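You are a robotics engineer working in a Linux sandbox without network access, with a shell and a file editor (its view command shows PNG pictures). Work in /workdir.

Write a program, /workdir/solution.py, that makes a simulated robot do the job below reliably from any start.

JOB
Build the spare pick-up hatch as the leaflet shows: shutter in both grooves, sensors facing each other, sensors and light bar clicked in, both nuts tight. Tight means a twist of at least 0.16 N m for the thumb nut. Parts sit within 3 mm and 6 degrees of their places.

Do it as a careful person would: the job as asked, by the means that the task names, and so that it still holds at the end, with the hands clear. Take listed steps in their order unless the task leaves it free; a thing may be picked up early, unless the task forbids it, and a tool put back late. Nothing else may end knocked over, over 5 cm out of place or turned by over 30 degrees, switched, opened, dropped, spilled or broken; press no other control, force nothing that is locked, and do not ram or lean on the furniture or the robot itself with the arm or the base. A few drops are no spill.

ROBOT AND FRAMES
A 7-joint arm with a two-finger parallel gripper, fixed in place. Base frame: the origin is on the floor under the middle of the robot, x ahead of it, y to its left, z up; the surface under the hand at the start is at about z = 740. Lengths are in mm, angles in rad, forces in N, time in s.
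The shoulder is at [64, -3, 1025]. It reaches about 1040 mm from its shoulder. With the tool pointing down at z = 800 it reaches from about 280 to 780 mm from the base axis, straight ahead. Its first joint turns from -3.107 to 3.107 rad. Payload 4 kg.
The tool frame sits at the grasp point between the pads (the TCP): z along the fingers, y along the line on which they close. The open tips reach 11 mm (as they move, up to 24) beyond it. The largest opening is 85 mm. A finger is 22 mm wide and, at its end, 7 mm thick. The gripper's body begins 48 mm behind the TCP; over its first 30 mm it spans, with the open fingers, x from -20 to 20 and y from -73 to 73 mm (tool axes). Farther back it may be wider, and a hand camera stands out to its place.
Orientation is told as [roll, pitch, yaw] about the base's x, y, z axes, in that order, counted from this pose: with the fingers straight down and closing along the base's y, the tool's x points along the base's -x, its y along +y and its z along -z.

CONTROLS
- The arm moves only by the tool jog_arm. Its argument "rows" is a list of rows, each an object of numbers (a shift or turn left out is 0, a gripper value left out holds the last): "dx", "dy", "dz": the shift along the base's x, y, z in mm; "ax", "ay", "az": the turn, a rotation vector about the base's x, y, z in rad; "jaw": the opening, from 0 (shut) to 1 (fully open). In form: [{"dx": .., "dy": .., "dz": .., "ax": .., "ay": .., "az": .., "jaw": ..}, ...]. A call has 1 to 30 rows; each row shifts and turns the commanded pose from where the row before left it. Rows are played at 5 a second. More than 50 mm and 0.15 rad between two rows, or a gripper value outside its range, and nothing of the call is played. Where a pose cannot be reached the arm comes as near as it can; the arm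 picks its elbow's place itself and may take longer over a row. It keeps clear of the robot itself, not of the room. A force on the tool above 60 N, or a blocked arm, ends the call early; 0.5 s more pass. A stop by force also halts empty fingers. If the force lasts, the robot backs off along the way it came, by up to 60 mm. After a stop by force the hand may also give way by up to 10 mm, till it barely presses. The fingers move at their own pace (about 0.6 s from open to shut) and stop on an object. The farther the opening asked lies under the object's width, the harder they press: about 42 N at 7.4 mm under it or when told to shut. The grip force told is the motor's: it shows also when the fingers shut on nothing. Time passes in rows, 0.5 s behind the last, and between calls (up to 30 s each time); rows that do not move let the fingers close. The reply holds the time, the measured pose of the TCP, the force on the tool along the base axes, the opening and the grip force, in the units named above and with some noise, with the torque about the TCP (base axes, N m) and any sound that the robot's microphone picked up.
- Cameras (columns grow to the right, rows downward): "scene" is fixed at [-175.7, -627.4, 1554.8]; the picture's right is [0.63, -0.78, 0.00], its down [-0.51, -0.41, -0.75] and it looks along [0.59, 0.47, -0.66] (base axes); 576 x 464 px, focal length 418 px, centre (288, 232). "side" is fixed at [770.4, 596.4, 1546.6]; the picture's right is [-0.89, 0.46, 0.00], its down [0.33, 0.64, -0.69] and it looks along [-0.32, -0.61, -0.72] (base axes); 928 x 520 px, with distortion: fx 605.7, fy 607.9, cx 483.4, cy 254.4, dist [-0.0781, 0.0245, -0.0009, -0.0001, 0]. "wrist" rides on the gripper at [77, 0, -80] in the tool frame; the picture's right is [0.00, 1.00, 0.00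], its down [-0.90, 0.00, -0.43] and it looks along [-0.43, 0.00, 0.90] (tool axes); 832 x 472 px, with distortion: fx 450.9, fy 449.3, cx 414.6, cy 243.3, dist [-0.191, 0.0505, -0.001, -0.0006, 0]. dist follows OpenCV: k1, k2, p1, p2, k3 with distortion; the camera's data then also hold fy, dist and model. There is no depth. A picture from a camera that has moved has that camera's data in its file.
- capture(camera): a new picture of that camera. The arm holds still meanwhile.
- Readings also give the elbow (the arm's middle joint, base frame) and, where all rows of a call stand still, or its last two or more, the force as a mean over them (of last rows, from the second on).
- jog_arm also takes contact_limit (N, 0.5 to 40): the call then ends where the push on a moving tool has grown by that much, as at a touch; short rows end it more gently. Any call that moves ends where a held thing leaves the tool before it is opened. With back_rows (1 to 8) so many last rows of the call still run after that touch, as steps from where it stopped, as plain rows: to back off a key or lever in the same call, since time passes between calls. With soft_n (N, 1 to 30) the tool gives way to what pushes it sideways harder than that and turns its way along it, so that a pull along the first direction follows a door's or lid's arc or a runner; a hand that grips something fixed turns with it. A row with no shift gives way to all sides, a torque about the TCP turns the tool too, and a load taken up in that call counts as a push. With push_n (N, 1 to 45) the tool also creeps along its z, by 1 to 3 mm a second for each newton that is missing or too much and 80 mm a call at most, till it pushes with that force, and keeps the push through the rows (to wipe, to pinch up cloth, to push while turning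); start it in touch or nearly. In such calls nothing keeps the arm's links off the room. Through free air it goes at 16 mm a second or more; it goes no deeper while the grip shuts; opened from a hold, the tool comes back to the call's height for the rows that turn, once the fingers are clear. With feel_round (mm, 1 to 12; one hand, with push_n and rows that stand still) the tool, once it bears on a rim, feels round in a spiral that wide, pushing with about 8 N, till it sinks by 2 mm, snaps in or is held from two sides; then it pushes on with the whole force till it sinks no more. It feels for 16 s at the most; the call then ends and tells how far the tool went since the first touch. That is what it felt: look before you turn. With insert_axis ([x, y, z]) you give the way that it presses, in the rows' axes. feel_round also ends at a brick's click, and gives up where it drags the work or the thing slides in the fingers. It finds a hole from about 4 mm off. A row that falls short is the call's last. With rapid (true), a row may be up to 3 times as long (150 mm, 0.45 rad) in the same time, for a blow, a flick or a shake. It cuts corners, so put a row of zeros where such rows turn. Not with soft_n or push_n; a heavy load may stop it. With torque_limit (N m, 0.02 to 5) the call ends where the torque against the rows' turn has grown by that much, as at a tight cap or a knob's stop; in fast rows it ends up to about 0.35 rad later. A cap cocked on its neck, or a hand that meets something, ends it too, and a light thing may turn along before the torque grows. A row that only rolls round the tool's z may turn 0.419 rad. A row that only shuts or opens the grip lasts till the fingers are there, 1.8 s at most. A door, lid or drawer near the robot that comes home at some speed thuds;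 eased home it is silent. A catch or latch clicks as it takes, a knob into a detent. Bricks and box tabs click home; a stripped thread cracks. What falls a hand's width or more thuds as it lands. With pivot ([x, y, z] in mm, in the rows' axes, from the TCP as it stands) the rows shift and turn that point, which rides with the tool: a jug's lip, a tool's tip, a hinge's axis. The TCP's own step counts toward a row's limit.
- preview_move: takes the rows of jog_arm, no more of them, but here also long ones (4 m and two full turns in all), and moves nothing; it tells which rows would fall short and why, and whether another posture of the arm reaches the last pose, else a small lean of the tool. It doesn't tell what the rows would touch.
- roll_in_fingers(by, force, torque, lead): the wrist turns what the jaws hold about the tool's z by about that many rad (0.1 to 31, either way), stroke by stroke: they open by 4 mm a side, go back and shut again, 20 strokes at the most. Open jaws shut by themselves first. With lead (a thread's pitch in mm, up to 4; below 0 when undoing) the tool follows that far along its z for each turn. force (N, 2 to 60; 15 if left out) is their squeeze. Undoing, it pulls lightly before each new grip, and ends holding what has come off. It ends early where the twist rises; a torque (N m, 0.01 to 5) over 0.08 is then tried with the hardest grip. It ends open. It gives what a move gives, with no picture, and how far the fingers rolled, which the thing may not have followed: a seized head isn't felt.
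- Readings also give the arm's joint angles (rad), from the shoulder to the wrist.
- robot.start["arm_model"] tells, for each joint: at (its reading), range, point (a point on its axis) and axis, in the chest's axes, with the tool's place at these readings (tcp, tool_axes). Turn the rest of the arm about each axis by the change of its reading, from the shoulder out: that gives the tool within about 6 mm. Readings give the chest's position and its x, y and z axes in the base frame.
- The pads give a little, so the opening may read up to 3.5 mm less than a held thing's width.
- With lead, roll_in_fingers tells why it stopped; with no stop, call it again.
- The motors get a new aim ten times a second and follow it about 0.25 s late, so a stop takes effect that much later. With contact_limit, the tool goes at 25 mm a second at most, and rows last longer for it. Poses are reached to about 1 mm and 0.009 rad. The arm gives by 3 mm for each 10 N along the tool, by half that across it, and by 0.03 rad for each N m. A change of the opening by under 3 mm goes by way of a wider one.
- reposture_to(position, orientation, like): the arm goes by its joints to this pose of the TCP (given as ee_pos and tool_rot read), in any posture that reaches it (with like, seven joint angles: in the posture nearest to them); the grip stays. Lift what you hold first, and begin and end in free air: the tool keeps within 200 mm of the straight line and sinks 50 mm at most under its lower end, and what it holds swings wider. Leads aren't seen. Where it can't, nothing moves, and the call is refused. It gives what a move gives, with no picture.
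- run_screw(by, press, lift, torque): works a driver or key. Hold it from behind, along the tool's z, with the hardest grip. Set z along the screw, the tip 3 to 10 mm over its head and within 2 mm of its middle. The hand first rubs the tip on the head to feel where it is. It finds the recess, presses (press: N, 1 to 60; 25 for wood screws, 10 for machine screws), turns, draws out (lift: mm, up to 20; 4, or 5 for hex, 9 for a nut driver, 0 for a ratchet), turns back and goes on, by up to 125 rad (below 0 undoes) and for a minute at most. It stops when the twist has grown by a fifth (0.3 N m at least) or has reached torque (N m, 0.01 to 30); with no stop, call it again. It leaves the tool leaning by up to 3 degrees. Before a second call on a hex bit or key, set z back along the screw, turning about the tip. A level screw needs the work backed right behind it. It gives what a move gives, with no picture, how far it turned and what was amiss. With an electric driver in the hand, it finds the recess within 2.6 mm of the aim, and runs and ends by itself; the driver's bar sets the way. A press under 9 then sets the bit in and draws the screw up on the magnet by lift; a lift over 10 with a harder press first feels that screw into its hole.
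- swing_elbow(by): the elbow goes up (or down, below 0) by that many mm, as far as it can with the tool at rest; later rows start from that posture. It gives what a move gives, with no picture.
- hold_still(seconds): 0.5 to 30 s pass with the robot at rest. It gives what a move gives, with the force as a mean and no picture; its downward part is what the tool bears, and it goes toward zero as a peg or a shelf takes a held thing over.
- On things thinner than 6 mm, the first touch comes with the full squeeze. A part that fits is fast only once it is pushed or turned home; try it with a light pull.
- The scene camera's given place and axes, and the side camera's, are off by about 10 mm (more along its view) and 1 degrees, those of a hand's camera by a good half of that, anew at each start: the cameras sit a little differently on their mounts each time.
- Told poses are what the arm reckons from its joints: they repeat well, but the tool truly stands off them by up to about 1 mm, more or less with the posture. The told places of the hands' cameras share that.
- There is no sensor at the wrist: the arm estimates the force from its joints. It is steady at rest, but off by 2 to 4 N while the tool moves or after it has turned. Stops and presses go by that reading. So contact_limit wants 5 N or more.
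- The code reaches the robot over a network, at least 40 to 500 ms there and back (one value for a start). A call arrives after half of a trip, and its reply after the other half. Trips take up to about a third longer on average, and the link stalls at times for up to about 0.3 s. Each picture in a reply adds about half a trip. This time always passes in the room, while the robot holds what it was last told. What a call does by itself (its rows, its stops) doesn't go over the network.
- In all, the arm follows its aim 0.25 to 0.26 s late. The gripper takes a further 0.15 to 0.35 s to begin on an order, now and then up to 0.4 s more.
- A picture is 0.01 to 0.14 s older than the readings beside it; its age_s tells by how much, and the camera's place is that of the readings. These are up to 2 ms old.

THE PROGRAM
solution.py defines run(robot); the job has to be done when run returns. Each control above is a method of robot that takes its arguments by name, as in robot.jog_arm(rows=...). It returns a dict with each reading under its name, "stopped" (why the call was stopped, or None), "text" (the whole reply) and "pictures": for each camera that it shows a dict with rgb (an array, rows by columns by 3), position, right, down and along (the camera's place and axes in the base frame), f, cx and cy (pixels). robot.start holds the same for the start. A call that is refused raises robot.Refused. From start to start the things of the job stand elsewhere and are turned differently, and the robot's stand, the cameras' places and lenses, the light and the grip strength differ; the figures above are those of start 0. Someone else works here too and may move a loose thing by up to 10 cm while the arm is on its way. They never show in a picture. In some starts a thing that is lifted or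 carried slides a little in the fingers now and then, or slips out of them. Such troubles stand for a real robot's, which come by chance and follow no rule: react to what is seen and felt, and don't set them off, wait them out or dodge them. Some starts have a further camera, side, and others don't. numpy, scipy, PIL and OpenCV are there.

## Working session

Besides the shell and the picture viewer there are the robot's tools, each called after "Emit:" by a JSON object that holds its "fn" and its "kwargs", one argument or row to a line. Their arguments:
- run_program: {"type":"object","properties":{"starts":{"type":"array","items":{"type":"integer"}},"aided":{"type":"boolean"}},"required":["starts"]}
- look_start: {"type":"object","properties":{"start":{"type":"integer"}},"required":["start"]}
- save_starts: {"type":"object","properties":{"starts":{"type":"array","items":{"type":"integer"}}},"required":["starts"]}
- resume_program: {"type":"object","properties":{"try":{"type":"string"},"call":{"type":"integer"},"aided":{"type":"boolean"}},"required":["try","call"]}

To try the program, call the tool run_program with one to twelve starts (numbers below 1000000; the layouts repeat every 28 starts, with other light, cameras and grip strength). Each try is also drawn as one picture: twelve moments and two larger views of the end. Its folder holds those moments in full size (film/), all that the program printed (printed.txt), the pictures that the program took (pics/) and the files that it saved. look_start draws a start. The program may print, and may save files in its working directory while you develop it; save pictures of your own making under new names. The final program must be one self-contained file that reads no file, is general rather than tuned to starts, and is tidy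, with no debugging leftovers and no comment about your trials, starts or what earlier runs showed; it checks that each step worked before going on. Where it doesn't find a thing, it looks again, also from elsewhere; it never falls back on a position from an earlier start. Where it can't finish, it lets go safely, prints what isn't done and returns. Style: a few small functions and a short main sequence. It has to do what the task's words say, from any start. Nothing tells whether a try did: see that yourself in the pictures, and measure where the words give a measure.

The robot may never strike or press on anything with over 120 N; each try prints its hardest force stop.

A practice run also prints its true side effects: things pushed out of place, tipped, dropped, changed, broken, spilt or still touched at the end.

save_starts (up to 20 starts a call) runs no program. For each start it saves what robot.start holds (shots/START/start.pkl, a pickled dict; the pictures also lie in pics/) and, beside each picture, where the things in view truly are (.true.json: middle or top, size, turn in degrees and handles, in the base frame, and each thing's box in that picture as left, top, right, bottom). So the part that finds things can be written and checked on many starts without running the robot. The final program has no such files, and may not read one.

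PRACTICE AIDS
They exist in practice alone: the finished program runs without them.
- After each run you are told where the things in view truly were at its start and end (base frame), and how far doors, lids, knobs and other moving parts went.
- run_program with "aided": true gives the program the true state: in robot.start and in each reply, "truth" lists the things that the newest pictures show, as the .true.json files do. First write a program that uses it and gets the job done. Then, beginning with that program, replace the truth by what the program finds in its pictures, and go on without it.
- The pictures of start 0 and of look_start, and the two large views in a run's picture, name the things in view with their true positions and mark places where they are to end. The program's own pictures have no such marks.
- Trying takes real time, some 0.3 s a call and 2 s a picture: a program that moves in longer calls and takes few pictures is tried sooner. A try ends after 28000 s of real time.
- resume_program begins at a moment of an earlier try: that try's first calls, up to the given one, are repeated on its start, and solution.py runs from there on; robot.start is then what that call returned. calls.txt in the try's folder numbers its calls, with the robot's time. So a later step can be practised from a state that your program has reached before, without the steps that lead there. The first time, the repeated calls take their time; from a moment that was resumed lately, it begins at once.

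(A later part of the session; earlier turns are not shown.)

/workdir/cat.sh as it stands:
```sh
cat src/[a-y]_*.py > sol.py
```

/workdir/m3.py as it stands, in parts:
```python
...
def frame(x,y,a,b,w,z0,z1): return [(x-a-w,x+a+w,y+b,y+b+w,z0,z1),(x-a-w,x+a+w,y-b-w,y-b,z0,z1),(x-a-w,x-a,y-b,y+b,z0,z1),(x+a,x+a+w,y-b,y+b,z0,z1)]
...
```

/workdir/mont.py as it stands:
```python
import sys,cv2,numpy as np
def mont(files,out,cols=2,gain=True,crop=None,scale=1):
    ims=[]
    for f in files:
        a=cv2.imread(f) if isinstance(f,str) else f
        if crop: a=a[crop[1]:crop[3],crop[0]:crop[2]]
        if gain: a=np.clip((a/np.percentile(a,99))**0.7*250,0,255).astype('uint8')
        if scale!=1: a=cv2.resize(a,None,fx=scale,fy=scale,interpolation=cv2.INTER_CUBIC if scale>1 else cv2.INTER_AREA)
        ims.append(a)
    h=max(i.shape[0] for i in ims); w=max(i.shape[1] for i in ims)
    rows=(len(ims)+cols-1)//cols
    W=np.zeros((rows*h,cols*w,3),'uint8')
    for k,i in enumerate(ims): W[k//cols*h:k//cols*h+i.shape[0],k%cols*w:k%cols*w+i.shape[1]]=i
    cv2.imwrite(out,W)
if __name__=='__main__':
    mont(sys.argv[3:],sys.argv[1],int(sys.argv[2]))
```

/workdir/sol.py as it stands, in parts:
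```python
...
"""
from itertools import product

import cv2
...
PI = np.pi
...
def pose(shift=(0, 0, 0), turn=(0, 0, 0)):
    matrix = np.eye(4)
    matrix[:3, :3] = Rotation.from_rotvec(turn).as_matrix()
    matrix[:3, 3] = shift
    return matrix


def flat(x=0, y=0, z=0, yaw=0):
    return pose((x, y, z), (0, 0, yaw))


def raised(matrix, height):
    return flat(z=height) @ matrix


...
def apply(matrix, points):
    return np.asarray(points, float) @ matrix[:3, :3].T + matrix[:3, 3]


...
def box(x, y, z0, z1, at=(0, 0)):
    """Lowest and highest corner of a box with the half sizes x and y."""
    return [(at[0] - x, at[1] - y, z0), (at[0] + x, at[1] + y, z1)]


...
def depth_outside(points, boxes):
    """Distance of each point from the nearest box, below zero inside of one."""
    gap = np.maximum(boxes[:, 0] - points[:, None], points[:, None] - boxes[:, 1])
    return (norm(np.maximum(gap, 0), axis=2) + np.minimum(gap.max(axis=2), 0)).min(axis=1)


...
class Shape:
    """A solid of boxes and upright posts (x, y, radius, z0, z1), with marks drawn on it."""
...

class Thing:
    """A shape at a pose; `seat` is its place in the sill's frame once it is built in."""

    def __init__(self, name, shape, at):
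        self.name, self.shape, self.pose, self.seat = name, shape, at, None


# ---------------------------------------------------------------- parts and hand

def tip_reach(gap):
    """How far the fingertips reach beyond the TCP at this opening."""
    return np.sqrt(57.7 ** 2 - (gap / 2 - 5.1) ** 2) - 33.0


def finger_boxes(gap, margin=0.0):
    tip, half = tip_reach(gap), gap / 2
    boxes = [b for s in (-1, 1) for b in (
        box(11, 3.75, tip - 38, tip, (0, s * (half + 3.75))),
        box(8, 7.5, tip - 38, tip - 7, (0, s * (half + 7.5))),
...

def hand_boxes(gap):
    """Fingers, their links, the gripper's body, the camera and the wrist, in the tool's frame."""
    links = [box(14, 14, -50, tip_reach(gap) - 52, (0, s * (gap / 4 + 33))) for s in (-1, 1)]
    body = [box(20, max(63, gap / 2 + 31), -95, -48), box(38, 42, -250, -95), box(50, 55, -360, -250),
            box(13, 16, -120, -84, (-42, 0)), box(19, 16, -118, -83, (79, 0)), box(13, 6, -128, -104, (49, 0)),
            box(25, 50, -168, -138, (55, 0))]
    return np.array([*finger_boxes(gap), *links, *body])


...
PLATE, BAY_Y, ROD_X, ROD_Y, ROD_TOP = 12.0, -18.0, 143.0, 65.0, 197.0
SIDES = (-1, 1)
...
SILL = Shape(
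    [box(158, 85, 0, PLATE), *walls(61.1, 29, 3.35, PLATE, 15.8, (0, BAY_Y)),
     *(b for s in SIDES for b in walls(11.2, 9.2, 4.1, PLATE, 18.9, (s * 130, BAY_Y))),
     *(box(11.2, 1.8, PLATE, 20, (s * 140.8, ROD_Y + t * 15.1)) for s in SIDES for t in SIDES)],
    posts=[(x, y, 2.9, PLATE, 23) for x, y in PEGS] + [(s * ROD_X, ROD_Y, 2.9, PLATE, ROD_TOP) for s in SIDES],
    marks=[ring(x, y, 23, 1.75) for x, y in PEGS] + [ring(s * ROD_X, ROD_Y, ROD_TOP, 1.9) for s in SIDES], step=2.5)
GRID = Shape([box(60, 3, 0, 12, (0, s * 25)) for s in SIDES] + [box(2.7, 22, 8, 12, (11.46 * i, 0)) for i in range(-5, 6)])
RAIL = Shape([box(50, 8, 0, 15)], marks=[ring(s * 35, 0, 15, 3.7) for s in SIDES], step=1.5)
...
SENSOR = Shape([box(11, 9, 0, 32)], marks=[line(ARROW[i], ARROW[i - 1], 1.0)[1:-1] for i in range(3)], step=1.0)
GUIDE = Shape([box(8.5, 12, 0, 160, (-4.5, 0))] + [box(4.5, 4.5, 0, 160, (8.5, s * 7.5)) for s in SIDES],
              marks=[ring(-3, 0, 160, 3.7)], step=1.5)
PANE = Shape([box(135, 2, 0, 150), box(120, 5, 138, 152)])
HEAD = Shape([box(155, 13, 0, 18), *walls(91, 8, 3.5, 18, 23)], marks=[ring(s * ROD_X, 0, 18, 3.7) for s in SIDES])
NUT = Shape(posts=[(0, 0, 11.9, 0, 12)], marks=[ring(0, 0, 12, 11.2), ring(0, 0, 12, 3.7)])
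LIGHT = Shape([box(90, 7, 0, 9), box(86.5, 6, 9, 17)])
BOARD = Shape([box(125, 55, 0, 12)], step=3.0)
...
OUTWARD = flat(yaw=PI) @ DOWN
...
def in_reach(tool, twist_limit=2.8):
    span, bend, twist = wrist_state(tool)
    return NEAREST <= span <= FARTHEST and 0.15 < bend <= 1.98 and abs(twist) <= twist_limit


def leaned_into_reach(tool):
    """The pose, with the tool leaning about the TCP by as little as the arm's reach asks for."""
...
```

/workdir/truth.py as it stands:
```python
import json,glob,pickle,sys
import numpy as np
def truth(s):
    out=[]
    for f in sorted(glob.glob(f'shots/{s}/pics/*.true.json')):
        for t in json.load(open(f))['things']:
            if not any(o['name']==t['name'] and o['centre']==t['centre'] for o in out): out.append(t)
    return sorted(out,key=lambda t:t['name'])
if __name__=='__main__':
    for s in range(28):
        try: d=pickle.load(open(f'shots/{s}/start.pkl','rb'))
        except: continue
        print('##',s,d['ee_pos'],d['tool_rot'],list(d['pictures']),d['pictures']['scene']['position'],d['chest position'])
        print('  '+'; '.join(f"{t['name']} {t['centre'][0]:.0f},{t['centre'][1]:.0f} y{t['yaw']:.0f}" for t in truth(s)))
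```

Emit:
{"fn": "run_program", "kwargs": {
  "starts": [9]
}}

```text
start 9: the program ran to its end; ended at 168 s after 124 calls; force stops 0; side effects: none; picture: runs/008_start9/film.png
truly, at the start (base frame, mm): hatch sill middle [480.0, -58.0, 839.0], turned -94.0 degrees; door guide middle [421.0, 314.0, 832.0], turned -169.0 degrees; cup rail middle [606.0, -496.0, 747.0], turned -73.0 degrees; door guide middle [423.0, 225.0, 832.0], turned 171.0 degrees; cup rail middle [612.0, -392.0, 747.0], turned 32.0 degrees; bay grid middle [398.0, -456.0, 746.0], turned -49.0 degrees; shutter pane middle [486.0, 271.0, 828.0], turned -89.0 degrees; head bar middle [501.0, -259.0, 751.0], turned 1.0 degrees; beam sender middle [355.0, 268.0, 756.0], turned -23.0 degrees; beam receiver middle [661.0, 99.0, 756.0], turned 178.0 degrees; thumb nut middle [317.0, -52.0, 746.0], turned 69.0 degrees; thumb nut middle [286.0, 30.0, 746.0], turned -105.0 degrees; light bar middle [418.0, -323.0, 748.0], turned 171.0 degrees; hatch leaflet middle [780.0, -300.0, 873.0], turned -89.0 degrees
truly, at the end (base frame, mm): hatch sill middle [480.0, -58.0, 839.0], turned -94.0 degrees; door guide middle [421.0, 314.0, 832.0], turned -169.0 degrees; cup rail middle [606.0, -496.0, 747.0], turned -73.0 degrees; door guide middle [423.0, 225.0, 832.0], turned 171.0 degrees; cup rail middle [612.0, -392.0, 747.0], turned 32.0 degrees; bay grid middle [398.0, -456.0, 746.0], turned -49.0 degrees; shutter pane middle [486.0, 271.0, 828.0], turned -89.0 degrees; head bar middle [501.0, -259.0, 751.0], turned 1.0 degrees; beam sender middle [355.0, 268.0, 756.0], turned -23.0 degrees; beam receiver middle [661.0, 99.0, 756.0], turned 178.0 degrees; thumb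 nut middle [317.0, -52.0, 746.0], turned 69.0 degrees; thumb nut middle [286.0, 30.0, 746.0], turned -105.0 degrees; light bar middle [418.0, -323.0, 748.0], turned 171.0 degrees; parts board middle [453.0, 270.0, 761.0], turned -89.0 degrees
 up   [ 1.6  1.2 -1.6 -3.8 -2.4  7.2]
   up   [ 1.3  1.1 -1.9 -3.8 -2.4  7.2]
   up   [ 1.2  0.7 -1.5 -3.8 -2.4  7.2]
goal [ 578.65   -0.28 1029.19   -1.56    0.      0.  ] (np.float64(658.2033666555192), np.float64(1.5276473018744061), np.float64(-1.5568530211077167)) [-0.112, 0.688, 0.387, 0.956, -0.243, 1.532, -1.407]
 arrive [ 1.7  1.2 -2.5 -1.  -3.9  6.1]
   #66 hold_still 0 {'seconds': 1} 100.4 [616.7, -159.1, 1027.2] [-0.005, 0.0, 1.309] F [4.3, 0.9, -1.2] gap 85.1 0.2 mean force: [4.19, 0.85, -1.27]
 still  [ 1.7  1.4 -1.8 -1.3 -4.8  4.1]
   fast [ 1.6  1.1 -1.5 -1.6 -5.8  8.1]
   fast [ 1.6  1.1 -2.2 -1.3 -4.8  2.1]
   fast [ 1.8  1.1 -2.  -0.8 -2.9  1.1]
   slow [ 1.8  1.1 -1.8 -1.  -3.9  6.1]
   slow [ 1.9  1.2 -2.   0.9 -4.4  0.1]
   slow [ 2.1  1.  -1.4  0.4 -2.2  7.1]
   up   [ 1.8  1.1 -1.6  0.4 -2.2  7.1]
   up   [ 1.5  0.9 -2.4  0.4 -2.2  7.1]
   up   [ 1.5  0.5 -2.6  0.4 -2.2  7.1]
goal [ 580.32    0.02 1011.99   -0.37    0.      0.  ] (np.float64(651.6739286379427), np.float64(1.479791672464927), np.float64(-0.3711013382512395)) [0.044, 0.686, 0.051, 0.984, -0.037, 1.47, -0.344]
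 arrive [ 1.6  0.6 -2.2  4.  -3.6  2.6]
   #86 hold_still 0 {'seconds': 1} 125.3 [640.6, 14.1, 1009.7] [-0.005, 0.001, 2.796] F [6.3, 0.9, -2.6] gap 85.1 0.1 mean force: [6.02, 0.93, -2.63]
 still  [ 1.6  0.4 -2.1  4.4 -2.6  0.6]
   fast [ 1.5  0.7 -1.6  4.  -3.6  3.6]
   fast [ 1.6  0.7 -1.6  4.7 -1.7  7.6]
   fast [ 1.6  1.  -2.1  6.6 -2.4  5.6]
   slow [ 1.9  0.4 -2.2  6.6 -2.4  2.6]
   slow [ 1.6  0.7 -1.7  4.7 -1.7  7.6]
   slow [ 1.7  0.7 -2.2  5.  -0.7  5.6]
   up   [ 1.4  0.7 -2.5  5.  -0.7  5.6]
   up   [ 1.3  0.7 -2.3  5.  -0.7  5.6]
   up   [ 1.4  0.9 -2.7  5.  -0.7  5.6]
goal [ 338.21   -0.23 1026.82    0.71    0.      0.  ] (np.float64(459.68584339957334), np.float64(1.2224994868997672), np.float64(0.7065096555564002)) [-0.298, 0.108, -0.077, 1.819, 0.007, 1.216, 0.709]
 arrive [ 1.4  1.2 -2.4  1.8  0.9  7.5]
   #106 hold_still 0 {'seconds': 1} 148.9 [389.9, -75.4, 1024.5] [-0.003, 0.0, -2.655] F [4.9, 0.3, -2.7] gap 85.1 0.0 mean force: [4.65, 0.62, -2.57]
 still  [ 1.4  0.9 -2.2  2.7  1.4  5.5]
   fast [ 1.5  0.8 -2.   3.1  2.7  7.5]
   fast [ 1.1  0.6 -2.5  2.6  3.6  4.5]
   fast [ 1.6  1.3 -2.7  4.   3.2  4.5]
   slow [ 1.6  0.9 -2.8  3.   5.   2.5]
   slow [ 1.4  0.9 -2.6  3.9  7.7  4.5]
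   slow [ 1.4  0.3 -2.2  8.   4.2 11.5]
   up   [ 2.   1.  -2.5  8.   4.2 11.5]
   up   [ 1.6  1.3 -2.4  2.7 -0.8  2.5]
   up   [ 1.8  0.9 -2.8  2.7 -0.8  2.5]
```

```bash
cd /workdir && cat runs/008_start9/printed.txt | head -50; python - <<'E'
import pickle
d=pickle.load(open('shots/9/start.pkl','rb'))
print(d.keys()); print(d['text']); print(d['arm_model'])
E
```

```text
   #2 capture 0 {'camera': 'wrist'} None None None F None gap None None taken
goal [ 514.72   -0.14 1001.64   -2.32    0.      0.  ] (np.float64(588.9066382359608), np.float64(1.3188569937300085), np.float64(-2.3206673494630605)) [0.171, 0.552, 0.534, 1.316, -0.274, 1.346, -2.101]
 arrive [ 1.3  1.2 -0.4 -4.4 -1.  -0.8]
   #4 hold_still 0 {'seconds': 1} 15.9 [570.0, -70.4, 1001.2] [-0.004, 0.002, 0.682] F [3.5, 0.9, -1.0] gap 85.1 0.0 mean force: [3.68, 1.04, -1.13]
 still  [ 1.3  1.2 -0.3 -4.4 -1.  -0.8]
   fast [ 1.4  0.9 -0.6 -2.3 -1.9  1.2]
   fast [ 1.5  0.8 -0.4 -2.3 -1.9 -0.8]
   fast [ 1.4  0.9 -0.7 -3.6 -0.3 -1.8]
   slow [ 1.6  0.9 -0.6 -4.4 -1.  -1.8]
   slow [ 1.3  0.8 -0.3 -2.8  0.3  0.2]
   slow [ 2.1  1.1 -0.4 -2.8  0.3  1.2]
   up   [ 1.4  1.2 -0.8 -2.8  0.3  1.2]
   up   [ 1.4  0.8 -0.2 -3.6 -0.3  1.2]
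   up   [ 1.3  0.9 -0.8 -4.4 -1.   1.2]
goal [ 565.85    0.25 1024.27    1.1     0.      0.  ] (np.float64(644.6087716716861), np.float64(1.4824840794483587), np.float64(1.101583492723192)) [0.089, 0.677, -0.346, 0.997, 0.213, 1.504, 0.97]
 arrive [ 1.3  0.9 -0.6 -0.9  5.3  0.4]
   #25 hold_still 0 {'seconds': 1} 46.7 [608.8, 138.9, 1023.6] [-0.005, -0.002, -1.794] F [5.9, 1.9, -2.0] gap 85.1 0.1 mean force: [5.95, 1.92, -2.26]
 still  [ 1.3  0.9 -0.5 -0.8  5.3 -1.6]
   fast [ 1.1  1.3 -1.2 -0.9  5.3 -0.6]
   fast [ 1.2  1.3 -1.1 -0.9  5.3  3.4]
   fast [ 1.1  1.2 -0.6 -1.1  4.3  1.4]
   slow [ 1.   0.7 -1.  -0.9  5.3  5.4]
   slow [ 1.1  0.7 -0.8  0.1  5.1  6.4]
   slow [ 1.9  1.5 -1.1 -2.4  7.7  5.3]
   up   [ 1.1  0.7 -0.7 -1.4  7.5  5.3]
   up   [ 1.1  1.2 -1.4 -1.4  7.5  5.3]
   up   [ 1.1  0.9 -1.2 -1.4  7.5  5.3]
goal [ 487.65    0.26 1032.63   -2.39    0.      0.  ] (np.float64(581.7025041542322), np.float64(1.3678639512771509), np.float64(-2.386855199183289)) [0.525, 0.454, 0.426, 1.351, -0.185, 1.374, -2.227]
 arrive [ 1.4  1.3 -1.6 -0.4 -4.5  0.2]
   #46 hold_still 0 {'seconds': 1} 76.8 [531.3, 126.5, 1031.1] [-0.004, -0.002, 1.017] F [3.5, 1.6, -1.5] gap 85.1 0.0 mean force: [3.4, 1.72, -1.75]
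 still  [ 1.3  1.3 -1.4 -0.4 -4.5  1.2]
   fast [ 2.   0.5 -0.8  0.6 -2.8  2.2]
   fast [ 1.7  0.6 -1.8  0.7 -2.8  5.2]
   fast [ 1.7  0.8 -1.8  0.6 -2.8  0.2]
   slow [ 1.6  0.9 -0.9 -4.3 -3.2  5.2]
   slow [ 1.6  0.3 -1.5 -4.3 -3.2  7.2]
   slow [ 1.3  0.7 -1.2 -3.8 -2.4  7.2]
   up   [ 1.6  1.2 -1.6 -3.8 -2.4  7.2]
   up   [ 1.3  1.1 -1.9 -3.8 -2.4  7.2]
   up   [ 1.2  0.7 -1.5 -3.8 -2.4  7.2]
goal [ 578.65   -0.28 1029.19   -1.56    0.      0.  ] (np.float64(658.2033666555192), np.float64(1.5276473018744061), np.float64(-1.5568530211077167)) [-0.112, 0.688, 0.387, 0.956, -0.243, 1.532, -1.407]
 arrive [ 1.7  1.2 -2.5 -1.  -3.9  6.1]
   #66 hold_still 0 {'seconds': 1} 100.4 [616.7, -159.1, 1027.2] [-0.005, 0.0, 1.309] F [4.3, 0.9, -1.2] gap 85.1 0.2 mean force: [4.19, 0.85, -1.27]
 still  [ 1.7  1.4 -1.8 -1.3 -4.8  4.1]
   fast [ 1.6  1.1 -1.5 -1.6 -5.8  8.1]
   fast [ 1.6  1.1 -2.2 -1.3 -4.8  2.1]
   fast [ 1.8  1.1 -2.  -0.8 -2.9  1.1]
   slow [ 1.8  1.1 -1.8 -1.  -3.9  6.1]
   slow [ 1.9  1.2 -2.   0.9 -4.4  0.1]
   slow [ 2.1  1.  -1.4  0.4 -2.2  7.1]
dict_keys(['stopped', 'text', 'time', 'ee_pos', 'tool_rot', 'wrist_force', 'ft_torque', 'finger_gap', 'grip_force', 'joint angles', 'elbow', 'chest position', 'chest axes', 'pictures', 'arm_model'])
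time: 0.0
ee_pos: [497.9, -217.9, 1025.1]
tool_rot: [-0.002, 0.0, 0.0]
wrist_force: [0.0, 0.0, 0.0]
ft_torque: [0.0, 0.0, 0.0]
finger_gap: 85.1
grip_force: 0.0
joint angles: [-0.077, 0.487, 0.635, 1.361, -0.286, 1.384, -2.433]
elbow: [259.1, -22.2, 1395.1]
chest position: [-0.1, -0.0, 1024.6]
chest axes: [[1.0, -0.0004, 0.0], [0.0004, 1.0, 0.0], [0.0, 0.0, 1.0]]
{'at': [-0.0761, 0.48764, 0.6346, 1.36171, -0.28554, 1.38352, -2.43334], 'range': [[-3.05433, 3.05433], [-2.19911, 2.19911], [-3.05433, 3.05433], [0.03491, 2.53073], [-3.05433, 3.05433], [-2.04204, 2.04204], [-3.05433, 3.05433]], 'point': [[60.0, 0.0, -128.4], [59.6, -5.4, 0.0], [157.4, -19.2, 185.9], [259.4, -21.9, 369.9], [418.8, -150.1, 329.4], [498.0, -217.6, 309.8], [498.0, -217.7, 142.3]], 'axis': [[0.0, 0.0, 1.0], [0.0761, 0.9971, 0.0], [-0.4672, 0.0357, -0.8834], [0.5835, 0.7631, -0.2778], [-0.7467, 0.6387, 0.1857], [0.6498, 0.7601, -0.0012], [0.0004, 0.0012, 1.0]], 'slides': [False, False, False, False, False, False, False], 'tcp': [498.0, -217.9, 0.3], 'tool_axes': [[-1.0, -0.0009, 0.0004], [-0.0009, 1.0, -0.0012], [-0.0004, -0.0012, -1.0]]}
```

```bash
cd /workdir && python - <<'E'
import pickle,numpy as np
from truth import truth
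for s in range(28):
    d=pickle.load(open(f'shots/{s}/start.pkl','rb')); p=d['pictures']['scene']
    o=np.array(p['position']); a=np.array(p['along']); q=o+a*(740-o[2])/a[2]
    T=truth(s); b=[np.degrees(np.arctan2(t['centre'][1],t['centre'][0]-60)) for t in T if t['name']!='hatch leaflet']
    sl=[t for t in T if t['name']=='hatch sill'][0]; lf=[t for t in T if t['name']=='hatch leaflet']
    e=d['ee_pos']
    print(s,'look %.0f r%.0f'%(np.degrees(np.arctan2(q[1],q[0]-60)),np.hypot(q[1],q[0]-60)),'parts %.0f..%.0f'%(min(b),max(b)),'sill %.0f r%.0f y%.0f'%(np.degrees(np.arctan2(sl['centre'][1],sl['centre'][0]-60)),np.hypot(sl['centre'][1],sl['centre'][0]-60),sl['yaw']),'hand %.0f r%.0f z%.0f'%(np.degrees(np.arctan2(e[1],e[0]-60)),np.hypot(e[1],e[0]-60),e[2]), [(t['centre'][:2],t['yaw']) for t in lf])
E
```

```text
0 look -5 r497 parts -55..39 sill -9 r548 y7 hand 51 r472 z1020 []
1 look 44 r507 parts -4..99 sill 50 r475 y-49 hand 81 r439 z1059 []
2 look 45 r503 parts -2..89 sill 41 r460 y-45 hand 81 r362 z1101 []
3 look 55 r533 parts -3..98 sill 43 r436 y-11 hand 38 r495 z1002 [([778.0, 414.0], -50.0)]
4 look 44 r490 parts 0..90 sill 51 r492 y-47 hand 81 r361 z1096 []
5 look 53 r631 parts 10..83 sill 49 r509 y26 hand 40 r412 z1097 []
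6 look 42 r471 parts -4..93 sill 37 r474 y-45 hand 90 r481 z1006 []
7 look 50 r580 parts -1..92 sill 47 r495 y41 hand 14 r401 z1110 []
8 look 38 r585 parts -3..89 sill 39 r492 y-45 hand 1 r400 z1087 []
9 look -16 r504 parts -53..42 sill -8 r424 y-94 hand -26 r489 z1025 [([780.0, -300.0], -89.0)]
10 look 38 r626 parts -3..87 sill 47 r512 y-136 hand 33 r492 z1018 [([779.0, 454.0], -46.0)]
11 look 2 r321 parts -58..47 sill -13 r431 y-87 hand 28 r453 z1039 []
12 look 17 r489 parts 1..74 sill 35 r560 y-129 hand 79 r444 z1068 []
13 look -18 r405 parts -56..45 sill -10 r395 y-89 hand -24 r488 z1009 [([792.0, -333.0], -88.0)]
14 look 33 r572 parts 0..82 sill 42 r530 y-144 hand 38 r411 z1024 []
15 look -15 r523 parts -61..34 sill -23 r405 y84 hand 25 r399 z1072 []
16 look -5 r682 parts -51..30 sill -8 r524 y-6 hand 3 r376 z1078 []
17 look 37 r668 parts -7..75 sill 38 r550 y-139 hand 26 r405 z1048 []
18 look 24 r437 parts -11..84 sill 39 r460 y-133 hand 6 r400 z1106 []
19 look 40 r502 parts -8..86 sill 31 r436 y146 hand 52 r420 z1040 []
20 look -7 r531 parts -55..45 sill -13 r434 y-91 hand 8 r400 z1110 []
21 look 2 r343 parts -56..47 sill -8 r322 y-107 hand 2 r400 z1019 [([786.0, -221.0], -86.0)]
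22 look 36 r639 parts -12..78 sill 31 r490 y-111 hand 54 r422 z1084 []
23 look 46 r561 parts -9..86 sill 45 r436 y131 hand 32 r407 z1091 []
24 look 29 r640 parts -6..75 sill 27 r602 y46 hand -7 r423 z1027 []
25 look 31 r638 parts -5..74 sill 33 r482 y124 hand 32 r491 z1007 []
26 look 41 r531 parts -7..95 sill 34 r373 y137 hand 14 r400 z1075 []
27 look 38 r552 parts -6..88 sill 30 r476 y-42 hand 61 r427 z1040 []
```

```bash
cd /workdir && python - <<'E'
from mont import mont
mont([f'shots/{s}/pics/000_scene.png' for s in (1,2,3,5,10,12,16,17,24,25,26,27)],'v/a.png',4,True,None,0.8)
E
```

```text
(no output)
```

View /workdir/v/a.png

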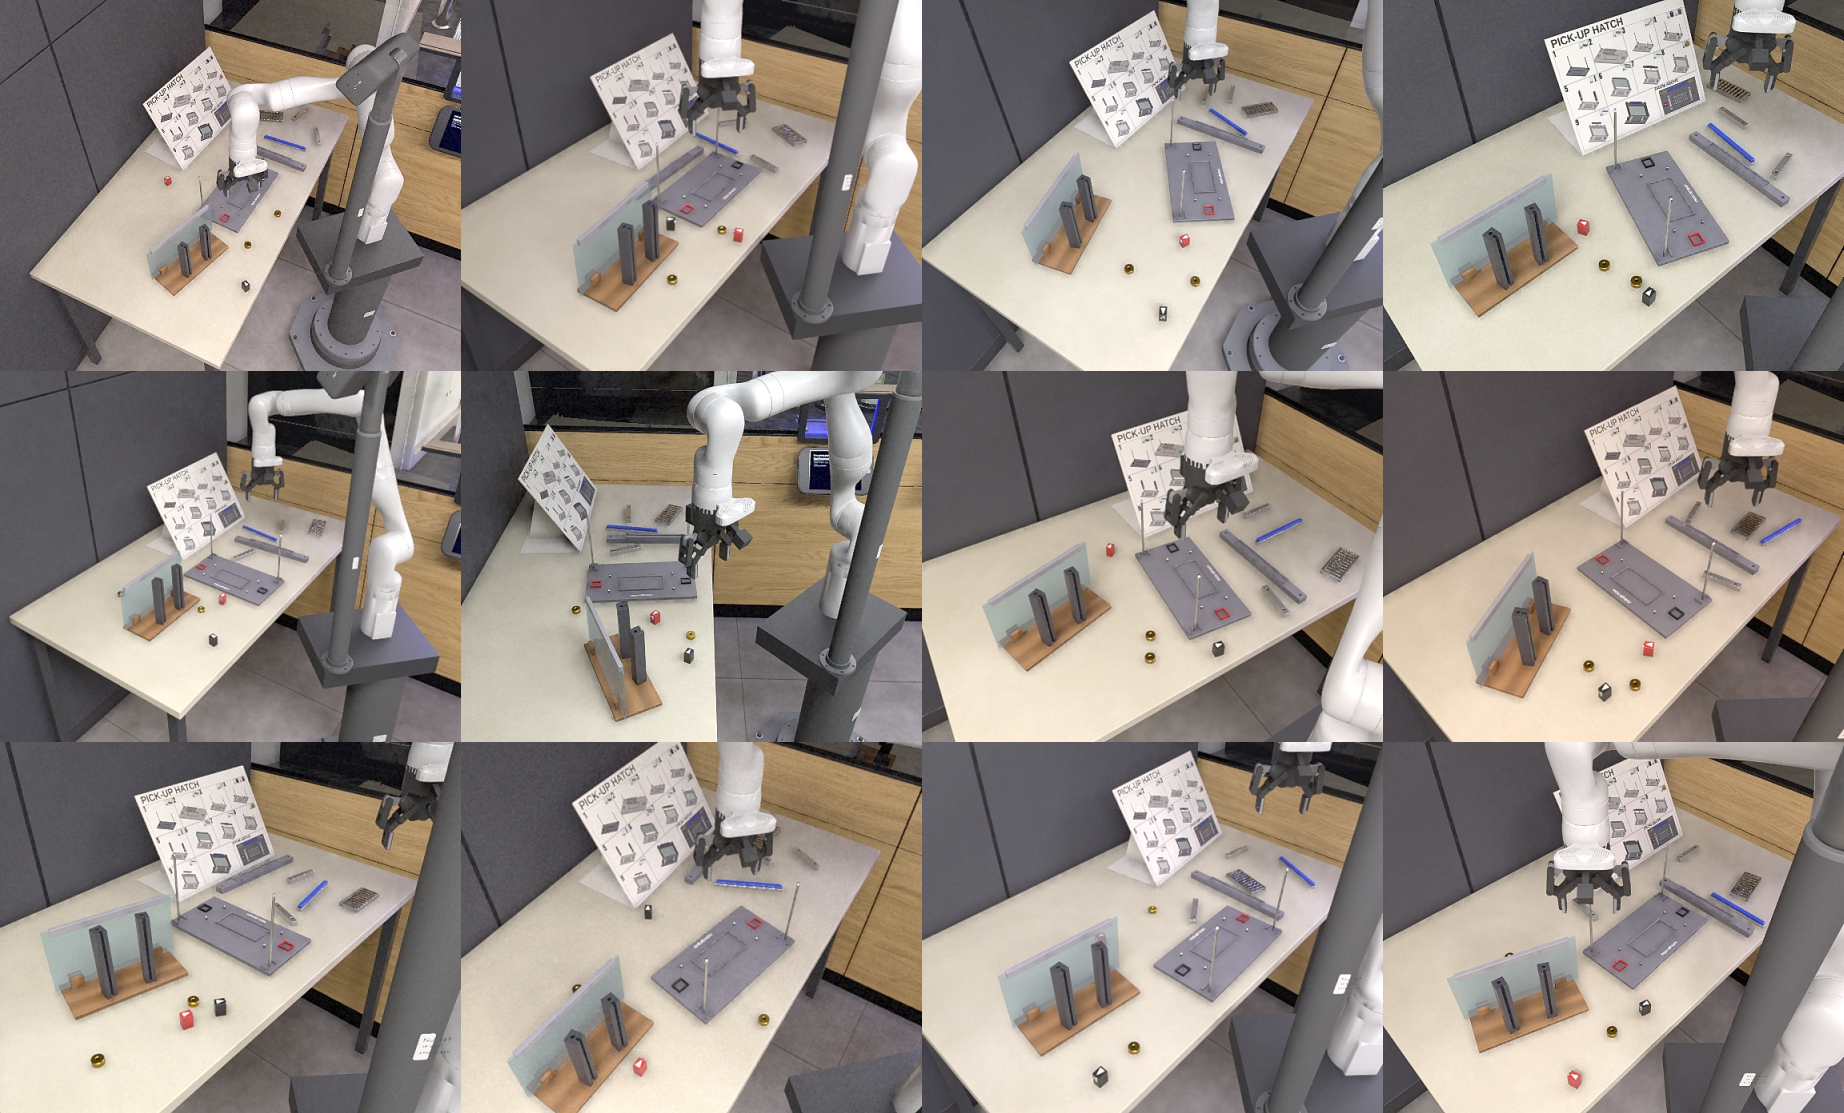

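```bash
cd /workdir && python - <<'E'
import pickle,numpy as np
# mast foot: intersect rays of two scene pictures
def ray(s,u,v):
    p=pickle.load(open(f'shots/{s}/start.pkl','rb'))['pictures']['scene']
    d=np.array(p['along'])+np.array(p['right'])*(u-p['cx'])/p['f']+np.array(p['down'])*(v-p['cy'])/p['f']
    return np.array(p['position']),d/np.linalg.norm(d)
R=[ray(0,47,320),ray(1,340/.8,277/.8),ray(2,(815-461)/.8,310/.8),ray(10,337/.8,(662-371)/.8),ray(12,(840-461)/.8,(660-371)/.8)]
A=sum(np.eye(3)-np.outer(d,d) for o,d in R); b=sum((np.eye(3)-np.outer(d,d))@o for o,d in R)
x=np.linalg.solve(A,b); print(x,[np.linalg.norm((np.eye(3)-np.outer(d,d))@(x-o)).round() for o,d in R])
for o,d in R: print((o+d*(x[2]-o[2])/d[2]).round())
E
cat runs/006_start0/pics/*wrist.json | head -40
```

```text
[-61.0825709  179.51554403 750.37408975] [np.float64(13.0), np.float64(34.0), np.float64(20.0), np.float64(8.0), np.float64(23.0)]
[-57. 197. 750.]
[-67. 145. 750.]
[-86. 189. 750.]
[-60. 188. 750.]
[-42. 194. 750.]
{"position": [281.8, 364.9, 1100.4], "right": [0.0014, 1.0, -0.0005], "down": [0.9032, -0.001, 0.4292], "along": [0.4292, -0.0011, -0.9032], "f": 450.9, "cx": 414.6, "cy": 243.3, "fy": 449.3, "dist": [-0.191, 0.0505, -0.001, -0.0006, 0], "model": "radial", "age_s": 0.018}{"position": [753.4, -87.9, 1065.3], "right": [0.0011, -1.0, -0.0004], "down": [-0.9001, -0.0011, 0.4357], "along": [-0.4357, -0.0, -0.9001], "f": 450.9, "cx": 414.6, "cy": 243.3, "fy": 449.3, "dist": [-0.191, 0.0505, -0.001, -0.0006, 0], "model": "radial", "age_s": 0.035}{"position": [620.3, -238.0, 1065.4], "right": [-0.9924, -0.1231, 0.0059], "down": [-0.1086, 0.8961, 0.4304], "along": [-0.0582, 0.4264, -0.9026], "f": 450.9, "cx": 414.6, "cy": 243.3, "fy": 449.3, "dist": [-0.191, 0.0505, -0.001, -0.0006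, 0], "model": "radial", "age_s": 0.048}{"position": [608.1, -138.2, 1096.5], "right": [-0.9921, -0.1259, -0.0024], "down": [-0.125, 0.9816, 0.1448], "along": [-0.0159, 0.144, -0.9895], "f": 450.9, "cx": 414.6, "cy": 243.3, "fy": 449.3, "dist": [-0.191, 0.0505, -0.001, -0.0006, 0], "model": "radial", "age_s": 0.035}{"position": [653.0, -85.2, 1096.2], "right": [0.0044, -1.0, 0.0072], "down": [-0.9894, -0.0034, 0.1454], "along": [-0.1454, -0.0077, -0.9894], "f": 450.9, "cx": 414.6, "cy": 243.3, "fy": 449.3, "dist": [-0.191, 0.0505, -0.001, -0.0006, 0], "model": "radial", "age_s": 0.048}{"position": [590.0, 62.2, 1066.8], "right": [0.9965, 0.0831, -0.0013], "down": [0.0757, -0.9017, 0.4258], "along": [0.0342, -0.4245, -0.9048], "f": 450.9, "cx": 414.6, "cy": 243.3, "fy": 449.3, "dist": [-0.191, 0.0505, -0.001, -0.0006, 0], "model": "radial", "age_s": 0.026}{"position": [596.1, -37.1, 1096.7], "right": [0.9958, 0.0912, 0.0032], "down": [0.0897, -0.9846, 0.15], "along": [0.0168, -0.1491, -0.9887], "f": 450.9, "cx": 414.6, "cy": 243.3, "fy": 449.3, "dist": [-0.191, 0.0505, -0.001, -0.0006, 0], "model": "radial", "age_s": 0.047}{"position": [613.9, -185.5, 895.7], "right": [-0.9922, -0.1244, 0.0062], "down": [-0.1097, 0.8963, 0.4296], "along": [-0.0591, 0.4255, -0.903], "f": 450.9, "cx": 414.6, "cy": 243.3, "fy": 449.3, "dist": [-0.191, 0.0505, -0.001, -0.0006, 0], "model": "radial", "age_s": 0.047}{"position": [554.7, -199.9, 894.9], "right": [-0.9931, -0.1175, 0.002], "down": [-0.1052, 0.8964, 0.4307], "along": [-0.0523, 0.4274, -0.9025], "f": 450.9, "cx": 414.6, "cy": 243.3, "fy": 449.3, "dist": [-0.191, 0.0505, -0.001, -0.0006, 0], "model": "radial", "age_s": 0.035}{"position": [491.6, -210.1, 889.8], "right": [-0.992, -0.1265, 0.0019], "down": [-0.1133, 0.8954, 0.4307], "along":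 [-0.0562, 0.427, -0.9025], "f": 450.9, "cx": 414.6, "cy": 243.3, "fy": 449.3, "dist": [-0.191, 0.0505, -0.001, -0.0006, 0], "model": "radial", "age_s": 0.047}{"position": [490.4, -210.2, 864.3], "right": [-0.9931, -0.1174, 0.0057], "down": [-0.1035, 0.8966, 0.4306], "along": [-0.0557, 0.427, -0.9026], "f": 450.9, "cx": 414.6, "cy": 243.3, "fy": 449.3, "dist": [-0.191, 0.0505, -0.001, -0.0006, 0], "model": "radial", "age_s": 0.036}{"position": [522.9, -184.4, 889.9], "right": [-0.993, -0.118, 0.0024], "down": [-0.1056, 0.8973, 0.4286], "along": [-0.0527, 0.4254, -0.9035], "f": 450.9, "cx": 414.6, "cy": 243.3, "fy": 449.3, "dist": [-0.191, 0.0505, -0.001, -0.0006, 0], "model": "radial", "age_s": 0.044}{"position": [613.4, -173.6, 889.4], "right": [-0.992, -0.1261, 0.0015], "down": [-0.1134, 0.8972, 0.427], "along": [-0.0553, 0.4234, -0.9043], "f": 450.9, "cx": 414.6, "cy": 243.3, "fy": 449.3, "dist": [-0.191, 0.0505, -0.001, -0.0006, 0], "model": "radial", "age_s": 0.032}{"position": [674.3, -187.4, 895.2], "right": [-0.993, -0.1181, 0.0031], "down": [-0.1051, 0.8952, 0.4331], "along": [-0.0539, 0.4297, -0.9013], "f": 450.9, "cx": 414.6, "cy": 243.3, "fy": 449.3, "dist": [-0.191, 0.0505, -0.001, -0.0006, 0], "model": "radial", "age_s": 0.02}{"position": [737.7, -179.1, 889.9], "right": [-0.993, -0.1181, -0.0026], "down": [-0.1077, 0.8953, 0.4324], "along": [-0.0487, 0.4296, -0.9017], "f": 450.9, "cx": 414.6, "cy": 243.3, "fy": 449.3, "dist": [-0.191, 0.0505, -0.001, -0.0006, 0], "model": "radial", "age_s": 0.025}{"position": [738.8, -177.4, 866.5], "right": [-0.9919, -0.1271, -0.0088], "down": [-0.1187, 0.8964, 0.4271], "along": [-0.0464, 0.4246, -0.9042], "f": 450.9, "cx": 414.6, "cy": 243.3, "fy": 449.3, "dist": [-0.191, 0.0505, -0.001, -0.0006, 0], "model": "radial", "age_s":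 0.034}{"position": [615.0, -194.1, 893.3], "right": [-0.9921, -0.125, 0.0026], "down": [-0.1117, 0.8953, 0.4311], "along": [-0.0562, 0.4274, -0.9023], "f": 450.9, "cx": 414.6, "cy": 243.3, "fy": 449.3, "dist": [-0.191, 0.0505, -0.001, -0.0006, 0], "model": "radial", "age_s": 0.041}{"position": [614.8, -194.4, 949.9], "right": [-0.9932, -0.1164, 0.0053], "down": [-0.1028, 0.8965, 0.431], "along": [-0.0549, 0.4275, -0.9023], "f": 450.9, "cx": 414.6, "cy": 243.3, "fy": 449.3, "dist": [-0.191, 0.0505, -0.001, -0.0006, 0], "model": "radial", "age_s": 0.029}{"position": [745.9, -82.1, 1054.1], "right": [-0.9928, -0.1203, 0.0047], "down": [-0.1067, 0.8969, 0.4292], "along": [-0.0559, 0.4256, -0.9032], "f": 450.9, "cx": 414.6, "cy": 243.3, "fy": 449.3, "dist": [-0.191, 0.0505, -0.001, -0.0006, 0], "model": "radial", "age_s": 0.042}{"position": [812.9, 4.3, 1054.3], "right": [0.1267, -0.9919, -0.0032], "down": [-0.8937, -0.1155, 0.4337], "along": [-0.4305, -0.0521, -0.901], "f": 450.9, "cx": 414.6, "cy": 243.3, "fy": 449.3, "dist": [-0.191, 0.0505, -0.001, -0.0006, 0], "model": "radial", "age_s": 0.047}{"position": [527.9, -32.6, 1055.2], "right": [0.1187, -0.993, -0.0026], "down": [-0.8973, -0.1084, 0.4279], "along": [-0.4252, -0.0484, -0.9038], "f": 450.9, "cx": 414.6, "cy": 243.3, "fy": 449.3, "dist": [-0.191, 0.0505, -0.001, -0.0006, 0], "model": "radial", "age_s": 0.049}{"position": [460.9, -116.0, 1054.8], "right": [-0.9936, -0.1129, 0.0036], "down": [-0.1004, 0.8972, 0.4301], "along": [-0.0518, 0.4269, -0.9029], "f": 450.9, "cx": 414.6, "cy": 243.3, "fy": 449.3, "dist": [-0.191, 0.0505, -0.001, -0.0006, 0], "model": "radial", "age_s": 0.027}{"position": [680.4, -98.4, 879.8], "right": [0.1173, -0.9931, 0.0016], "down": [-0.8965, -0.1053, 0.4305], "along": [-0.4273, -0.0519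, -0.9027], "f": 450.9, "cx": 414.6, "cy": 243.3, "fy": 449.3, "dist": [-0.191, 0.0505, -0.001, -0.0006, 0], "model": "radial", "age_s": 0.022}{"position": [697.2, -149.0, 843.8], "right": [-0.4054, -0.9142, 0.0001], "down": [-0.6055, 0.2686, 0.7492], "along": [-0.6848, 0.3036, -0.6624], "f": 450.9, "cx": 414.6, "cy": 243.3, "fy": 449.3, "dist": [-0.191, 0.0505, -0.001, -0.0006, 0], "model": "radial", "age_s": 0.051}{"position": [680.4, -97.8, 1080.6], "right": [0.1196, -0.9928, 0.0011], "down": [-0.8948, -0.1073, 0.4335], "along": [-0.4302, -0.0528, -0.9011], "f": 450.9, "cx": 414.6, "cy": 243.3, "fy": 449.3, "dist": [-0.191, 0.0505, -0.001, -0.0006, 0], "model": "radial", "age_s": 0.031}{"position": [680.4, -97.8, 1080.6], "right": [0.1196, -0.9928, 0.0012], "down": [-0.8948, -0.1073, 0.4335], "along": [-0.4303, -0.0529, -0.9011], "f": 450.9, "cx": 414.6, "cy": 243.3, "fy": 449.3, "dist": [-0.191, 0.0505, -0.001, -0.0006, 0], "model": "radial", "age_s": 0.049}{"position": [680.4, -97.8, 1080.6], "right": [0.1196, -0.9928, 0.0012], "down": [-0.8948, -0.1073, 0.4335], "along": [-0.4303, -0.0529, -0.9011], "f": 450.9, "cx": 414.6, "cy": 243.3, "fy": 449.3, "dist": [-0.191, 0.0505, -0.001, -0.0006, 0], "model": "radial", "age_s": 0.035}{"position": [680.4, -97.8, 1080.6], "right": [0.1196, -0.9928, 0.0012], "down": [-0.8948, -0.1073, 0.4335], "along": [-0.4303, -0.0529, -0.9011], "f": 450.9, "cx": 414.6, "cy": 243.3, "fy": 449.3, "dist": [-0.191, 0.0505, -0.001, -0.0006, 0], "model": "radial", "age_s": 0.02}{"position": [680.4, -97.8, 1080.6], "right": [0.1196, -0.9928, 0.0012], "down": [-0.8948, -0.1073, 0.4335], "along": [-0.4302, -0.0529, -0.9011], "f": 450.9, "cx": 414.6, "cy": 243.3, "fy": 449.3, "dist": [-0.191, 0.0505, -0.001, -0.0006, 0], "model": "radial", "age_s":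 0.039}{"position": [680.4, -97.8, 1080.6], "right": [0.1196, -0.9928, 0.0012], "down": [-0.8948, -0.1073, 0.4335], "along": [-0.4303, -0.0529, -0.9011], "f": 450.9, "cx": 414.6, "cy": 243.3, "fy": 449.3, "dist": [-0.191, 0.0505, -0.001, -0.0006, 0], "model": "radial", "age_s": 0.034}{"position": [680.4, -97.8, 1080.6], "right": [0.1196, -0.9928, 0.0012], "down": [-0.8948, -0.1073, 0.4335], "along": [-0.4302, -0.0529, -0.9011], "f": 450.9, "cx": 414.6, "cy": 243.3, "fy": 449.3, "dist": [-0.191, 0.0505, -0.001, -0.0006, 0], "model": "radial", "age_s": 0.039}
```

```bash
cd /workdir && python - <<'E'
s=open('src/a_geometry.py').read()
s=s.replace("from itertools import product\n","from functools import lru_cache\nfrom itertools import product\n")
old=s[s.index("class Thing:"):]
new='''class Thing:
    """A shape at a pose; `seat` is its place in the sill's frame once it is built in."""

    def __init__(self, shape, at, kind=None):
        self.shape, self.pose, self.kind, self.seat = shape, at, kind, None


def distance(a, b, enough=40.0):
    """Room between two things, up to `enough`; below zero where they overlap."""
    for one, other in ((a, b), (b, a)):
        points = apply(inv(other.pose) @ one.pose, one.shape.skin)
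        points = points[((points > other.shape.low - enough) & (points < other.shape.high + enough)).all(axis=1)]
        if len(points):
            enough = min(enough, depth_outside(points, other.shape.boxes).min())
    return enough


'''
s=s.replace(old,new)
open('src/a_geometry.py','w').write(s)
s=open('src/b_parts.py').read()
s=s.replace('''def hand_boxes(gap):''','''@lru_cache(maxsize=None)
def hand_shape(gap):''').replace("    return np.array([*finger_boxes(gap), *links, *body])","    return Shape([*finger_boxes(gap), *links, *body], step=20)")
s=s.rstrip('\n')+'''
LEAFLET = Shape([box(210, 96.5 - 5.6 * i, 22.1 * i, 22.1 * (i + 1), (0, 5.6 * i)) for i in range(12)], step=20)


class Kind:
    """A kind of part: where it is gripped, where it belongs and how it goes in.

    tips: height of the fingertips over its foot. offset: how far off its middle it is held, so
    that the camera sees an end. entry: its height over the seat where it first meets its
    counterpart. seats: for each piece, the poses in the sill's frame that are equally right.
    """

    def __init__(self, name, shape, tips, entry, seats, offset=0, turns=(0, PI), click=False):
        self.name, self.shape, self.tips, self.entry, self.seats = name, shape, tips, entry, seats
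        self.offset, self.turns, self.click = offset, turns, click


def either_way(x, y, z, yaw=0):
    return [flat(x, y, z, yaw), flat(x, y, z, yaw + PI)]


EIGHTHS = np.arange(8) * PI / 4
KINDS = {kind.name: kind for kind in (
    Kind('bay grid', GRID, 5.5, 4, [either_way(0, BAY_Y, PLATE)]),
    Kind('cup rail', RAIL, 4, 11, [either_way(s * 92, BAY_Y, PLATE, PI / 2) for s in SIDES]),
    Kind('sender', SENSOR, 12, 7, [[flat(-130, BAY_Y, PLATE)]], click=True),
    Kind('receiver', SENSOR, 12, 7, [[flat(130, BAY_Y, PLATE, PI)]], click=True),
    Kind('door guide', GUIDE, 130, 185, [[flat(s * 140, ROD_Y, PLATE, (s > 0) * PI)] for s in SIDES], turns=EIGHTHS[::2]),
    Kind('shutter', PANE, 132, 160, [either_way(0, ROD_Y, PLATE)], offset=55),
    Kind('head bar', HEAD, 3, 25, [either_way(0, ROD_Y, 172)], offset=25),
    Kind('thumb nut', NUT, 2.5, 7, [[flat(s * ROD_X, ROD_Y, 190, a) for a in EIGHTHS] for s in SIDES], turns=EIGHTHS),
    Kind('light bar', LIGHT, 6, 5, [either_way(0, ROD_Y, 190)], offset=20, click=True))}


'''
open('src/b_parts.py','w').write(s)
E
cat > src/f_plan.py <<'E'
# ---------------------------------------------------------------- planning

def room(tool, gap, things, enough=40.0):
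    hand = Thing(hand_shape(round(gap)), tool)
    return min([enough] + [distance(hand, thing, enough) for thing in things])


def room_to_rise(tool, gap, things):
    """Room round the hand at this pose and, less a growing margin, on its way up from there."""
    return min(room(leaned_into_reach(raised(tool, height)), gap, things, 12 + margin) - margin
               for height, margin in ((0, 0), (15, 0), (40, 2), (80, 5), (130, 8), (190, 8)))


class Grip:
    """A way to hold a part; `tool` is the tool's pose in the part's frame."""

    def __init__(self, kind, turn, offset, pitch=0.0, roll=0.0, spare=24):
        size = kind.shape.high - kind.shape.low
        self.width = size[1] if abs(np.cos(turn)) > 0.5 else size[0]
        self.opening = min(85, self.width + spare)
        bite = min(16, (size[2] - kind.tips) / 2)
        tool = flat(yaw=turn) @ pose((offset, 0, 0), (roll, pitch, 0)) @ OUTWARD @ flat(z=bite - tip_reach(self.width))
        lowest = min(apply(tool, hand_shape(round(gap)).skin)[:, 2].min() for gap in (self.width, self.opening))
        self.tool = raised(tool, (2.0 if roll else kind.tips) - lowest)
        self.pitch, self.roll = pitch, roll


E
cat > tw.py <<'E'
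from sol import *
from truth import truth
np.set_printoptions(precision=2,suppress=True,linewidth=200)
NAMES={'beam sender':'sender','beam receiver':'receiver','shutter pane':'shutter'}
def from_truth(t):
    n=NAMES.get(t['name'],t['name']); x,y,_=t['centre']; yaw=np.radians(t['yaw'])+{'cup rail':PI/2,'receiver':PI}.get(n,0)
    at=flat(x,y,t['foot_top_z'][0],yaw)
    if n in('sender','receiver'): at=at@flat(-1.5)
    sh={'hatch sill':SILL,'parts board':BOARD,'hatch leaflet':LEAFLET}.get(n) or KINDS[n].shape
    th=Thing(sh,at,KINDS.get(n)); th.name=n; return th
def world(s):
    W=[from_truth(t) for t in truth(s)]
    if not any(t.shape is LEAFLET for t in W):
        sl=[t for t in W if t.shape is SILL][0]
        th=Thing(LEAFLET,flat(786,-290,740,np.radians(-88)) if sl.pose[1,3]<50 else flat(778,434,740,np.radians(-48))); th.name='leaflet?'; W.append(th)
    return W
E
sh cat.sh; cat > t1.py <<'E'
from tw import *
for s in range(28):
    W=world(s); out=[]
    for p in W:
        k=p.kind
        if not k: continue
        best=None
        cands=sorted(product(k.turns,np.radians(np.arange(-45,46,5)),np.radians(np.arange(-30,31,5)),{'head bar':(0,25,50,-25,-50),'light bar':(0,20,50,-50),'cup rail':(0,25,-25),'bay grid':(0,30,-30)}.get(k.name,(k.offset,))),key=lambda c:abs(c[1])+8*abs(c[2])+abs(c[3]-k.offset)/200)
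        for turn,pitch,roll,off in cands:
            T=p.pose@flat(yaw=turn)@pose((off,0,k.tips+24),(0,0,0))@flat(z=-22)@pose(turn=(roll,pitch,0))@flat(z=22)@OUTWARD
            if in_reach(raised(T,15)) and in_reach(T):
                best=(round(np.degrees(pitch)),round(np.degrees(roll)),off); break
        if best is None or best[0] or best[1] or best[2]!=k.offset: out.append(f'{k.name}{best}')
    print(s,*out)
E
python t1.py
```

```text
0 sender(15, 0, 0) cup rail(-10, 0, 0)
1 sender(-10, 0, 0)
2
3 cup rail(5, 0, 0) shutter(10, 5, 55)
4
5 bay grid(-25, 0, 0) door guide(5, 0, 0) shutter(5, 0, 55)
6 cup rail(10, 0, 0)
7
8 light bar(20, 0, 20)
9 cup rail(-5, 0, 0) thumb nut(5, 0, 0)
10 thumb nut(-20, 0, 0)
11 cup rail(10, 0, 0) thumb nut(10, 0, 0)
12 cup rail(20, 0, 0)
13 cup rail(10, 0, 0)
14 cup rail(-20, 0, 0) cup rail(-5, 0, 0)
15 sender(-5, 0, 0) cup rail(-15, 0, 0)
16 sender(-5, 0, 0) cup rail(25, 0, 0)
17 cup rail(10, 0, 0) shutter(-5, 0, 55)
18 cup rail(30, 0, 0)
19 bay grid(-5, 0, 0)
20 cup rail(-10, 0, 0) light bar(5, 0, 20)
21
22 sender(10, 0, 0) cup rail(5, 0, 0) light bar(5, 0, 20)
23
24 cup rail(-35, 5, 0) head bar(30, -15, 25)
25 bay grid(30, 0, 0) cup rail(-10, 0, 0) head bar(35, 0, 25)
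26 cup rail(30, 0, 0)
27 cup rail(-20, 0, 0)
```

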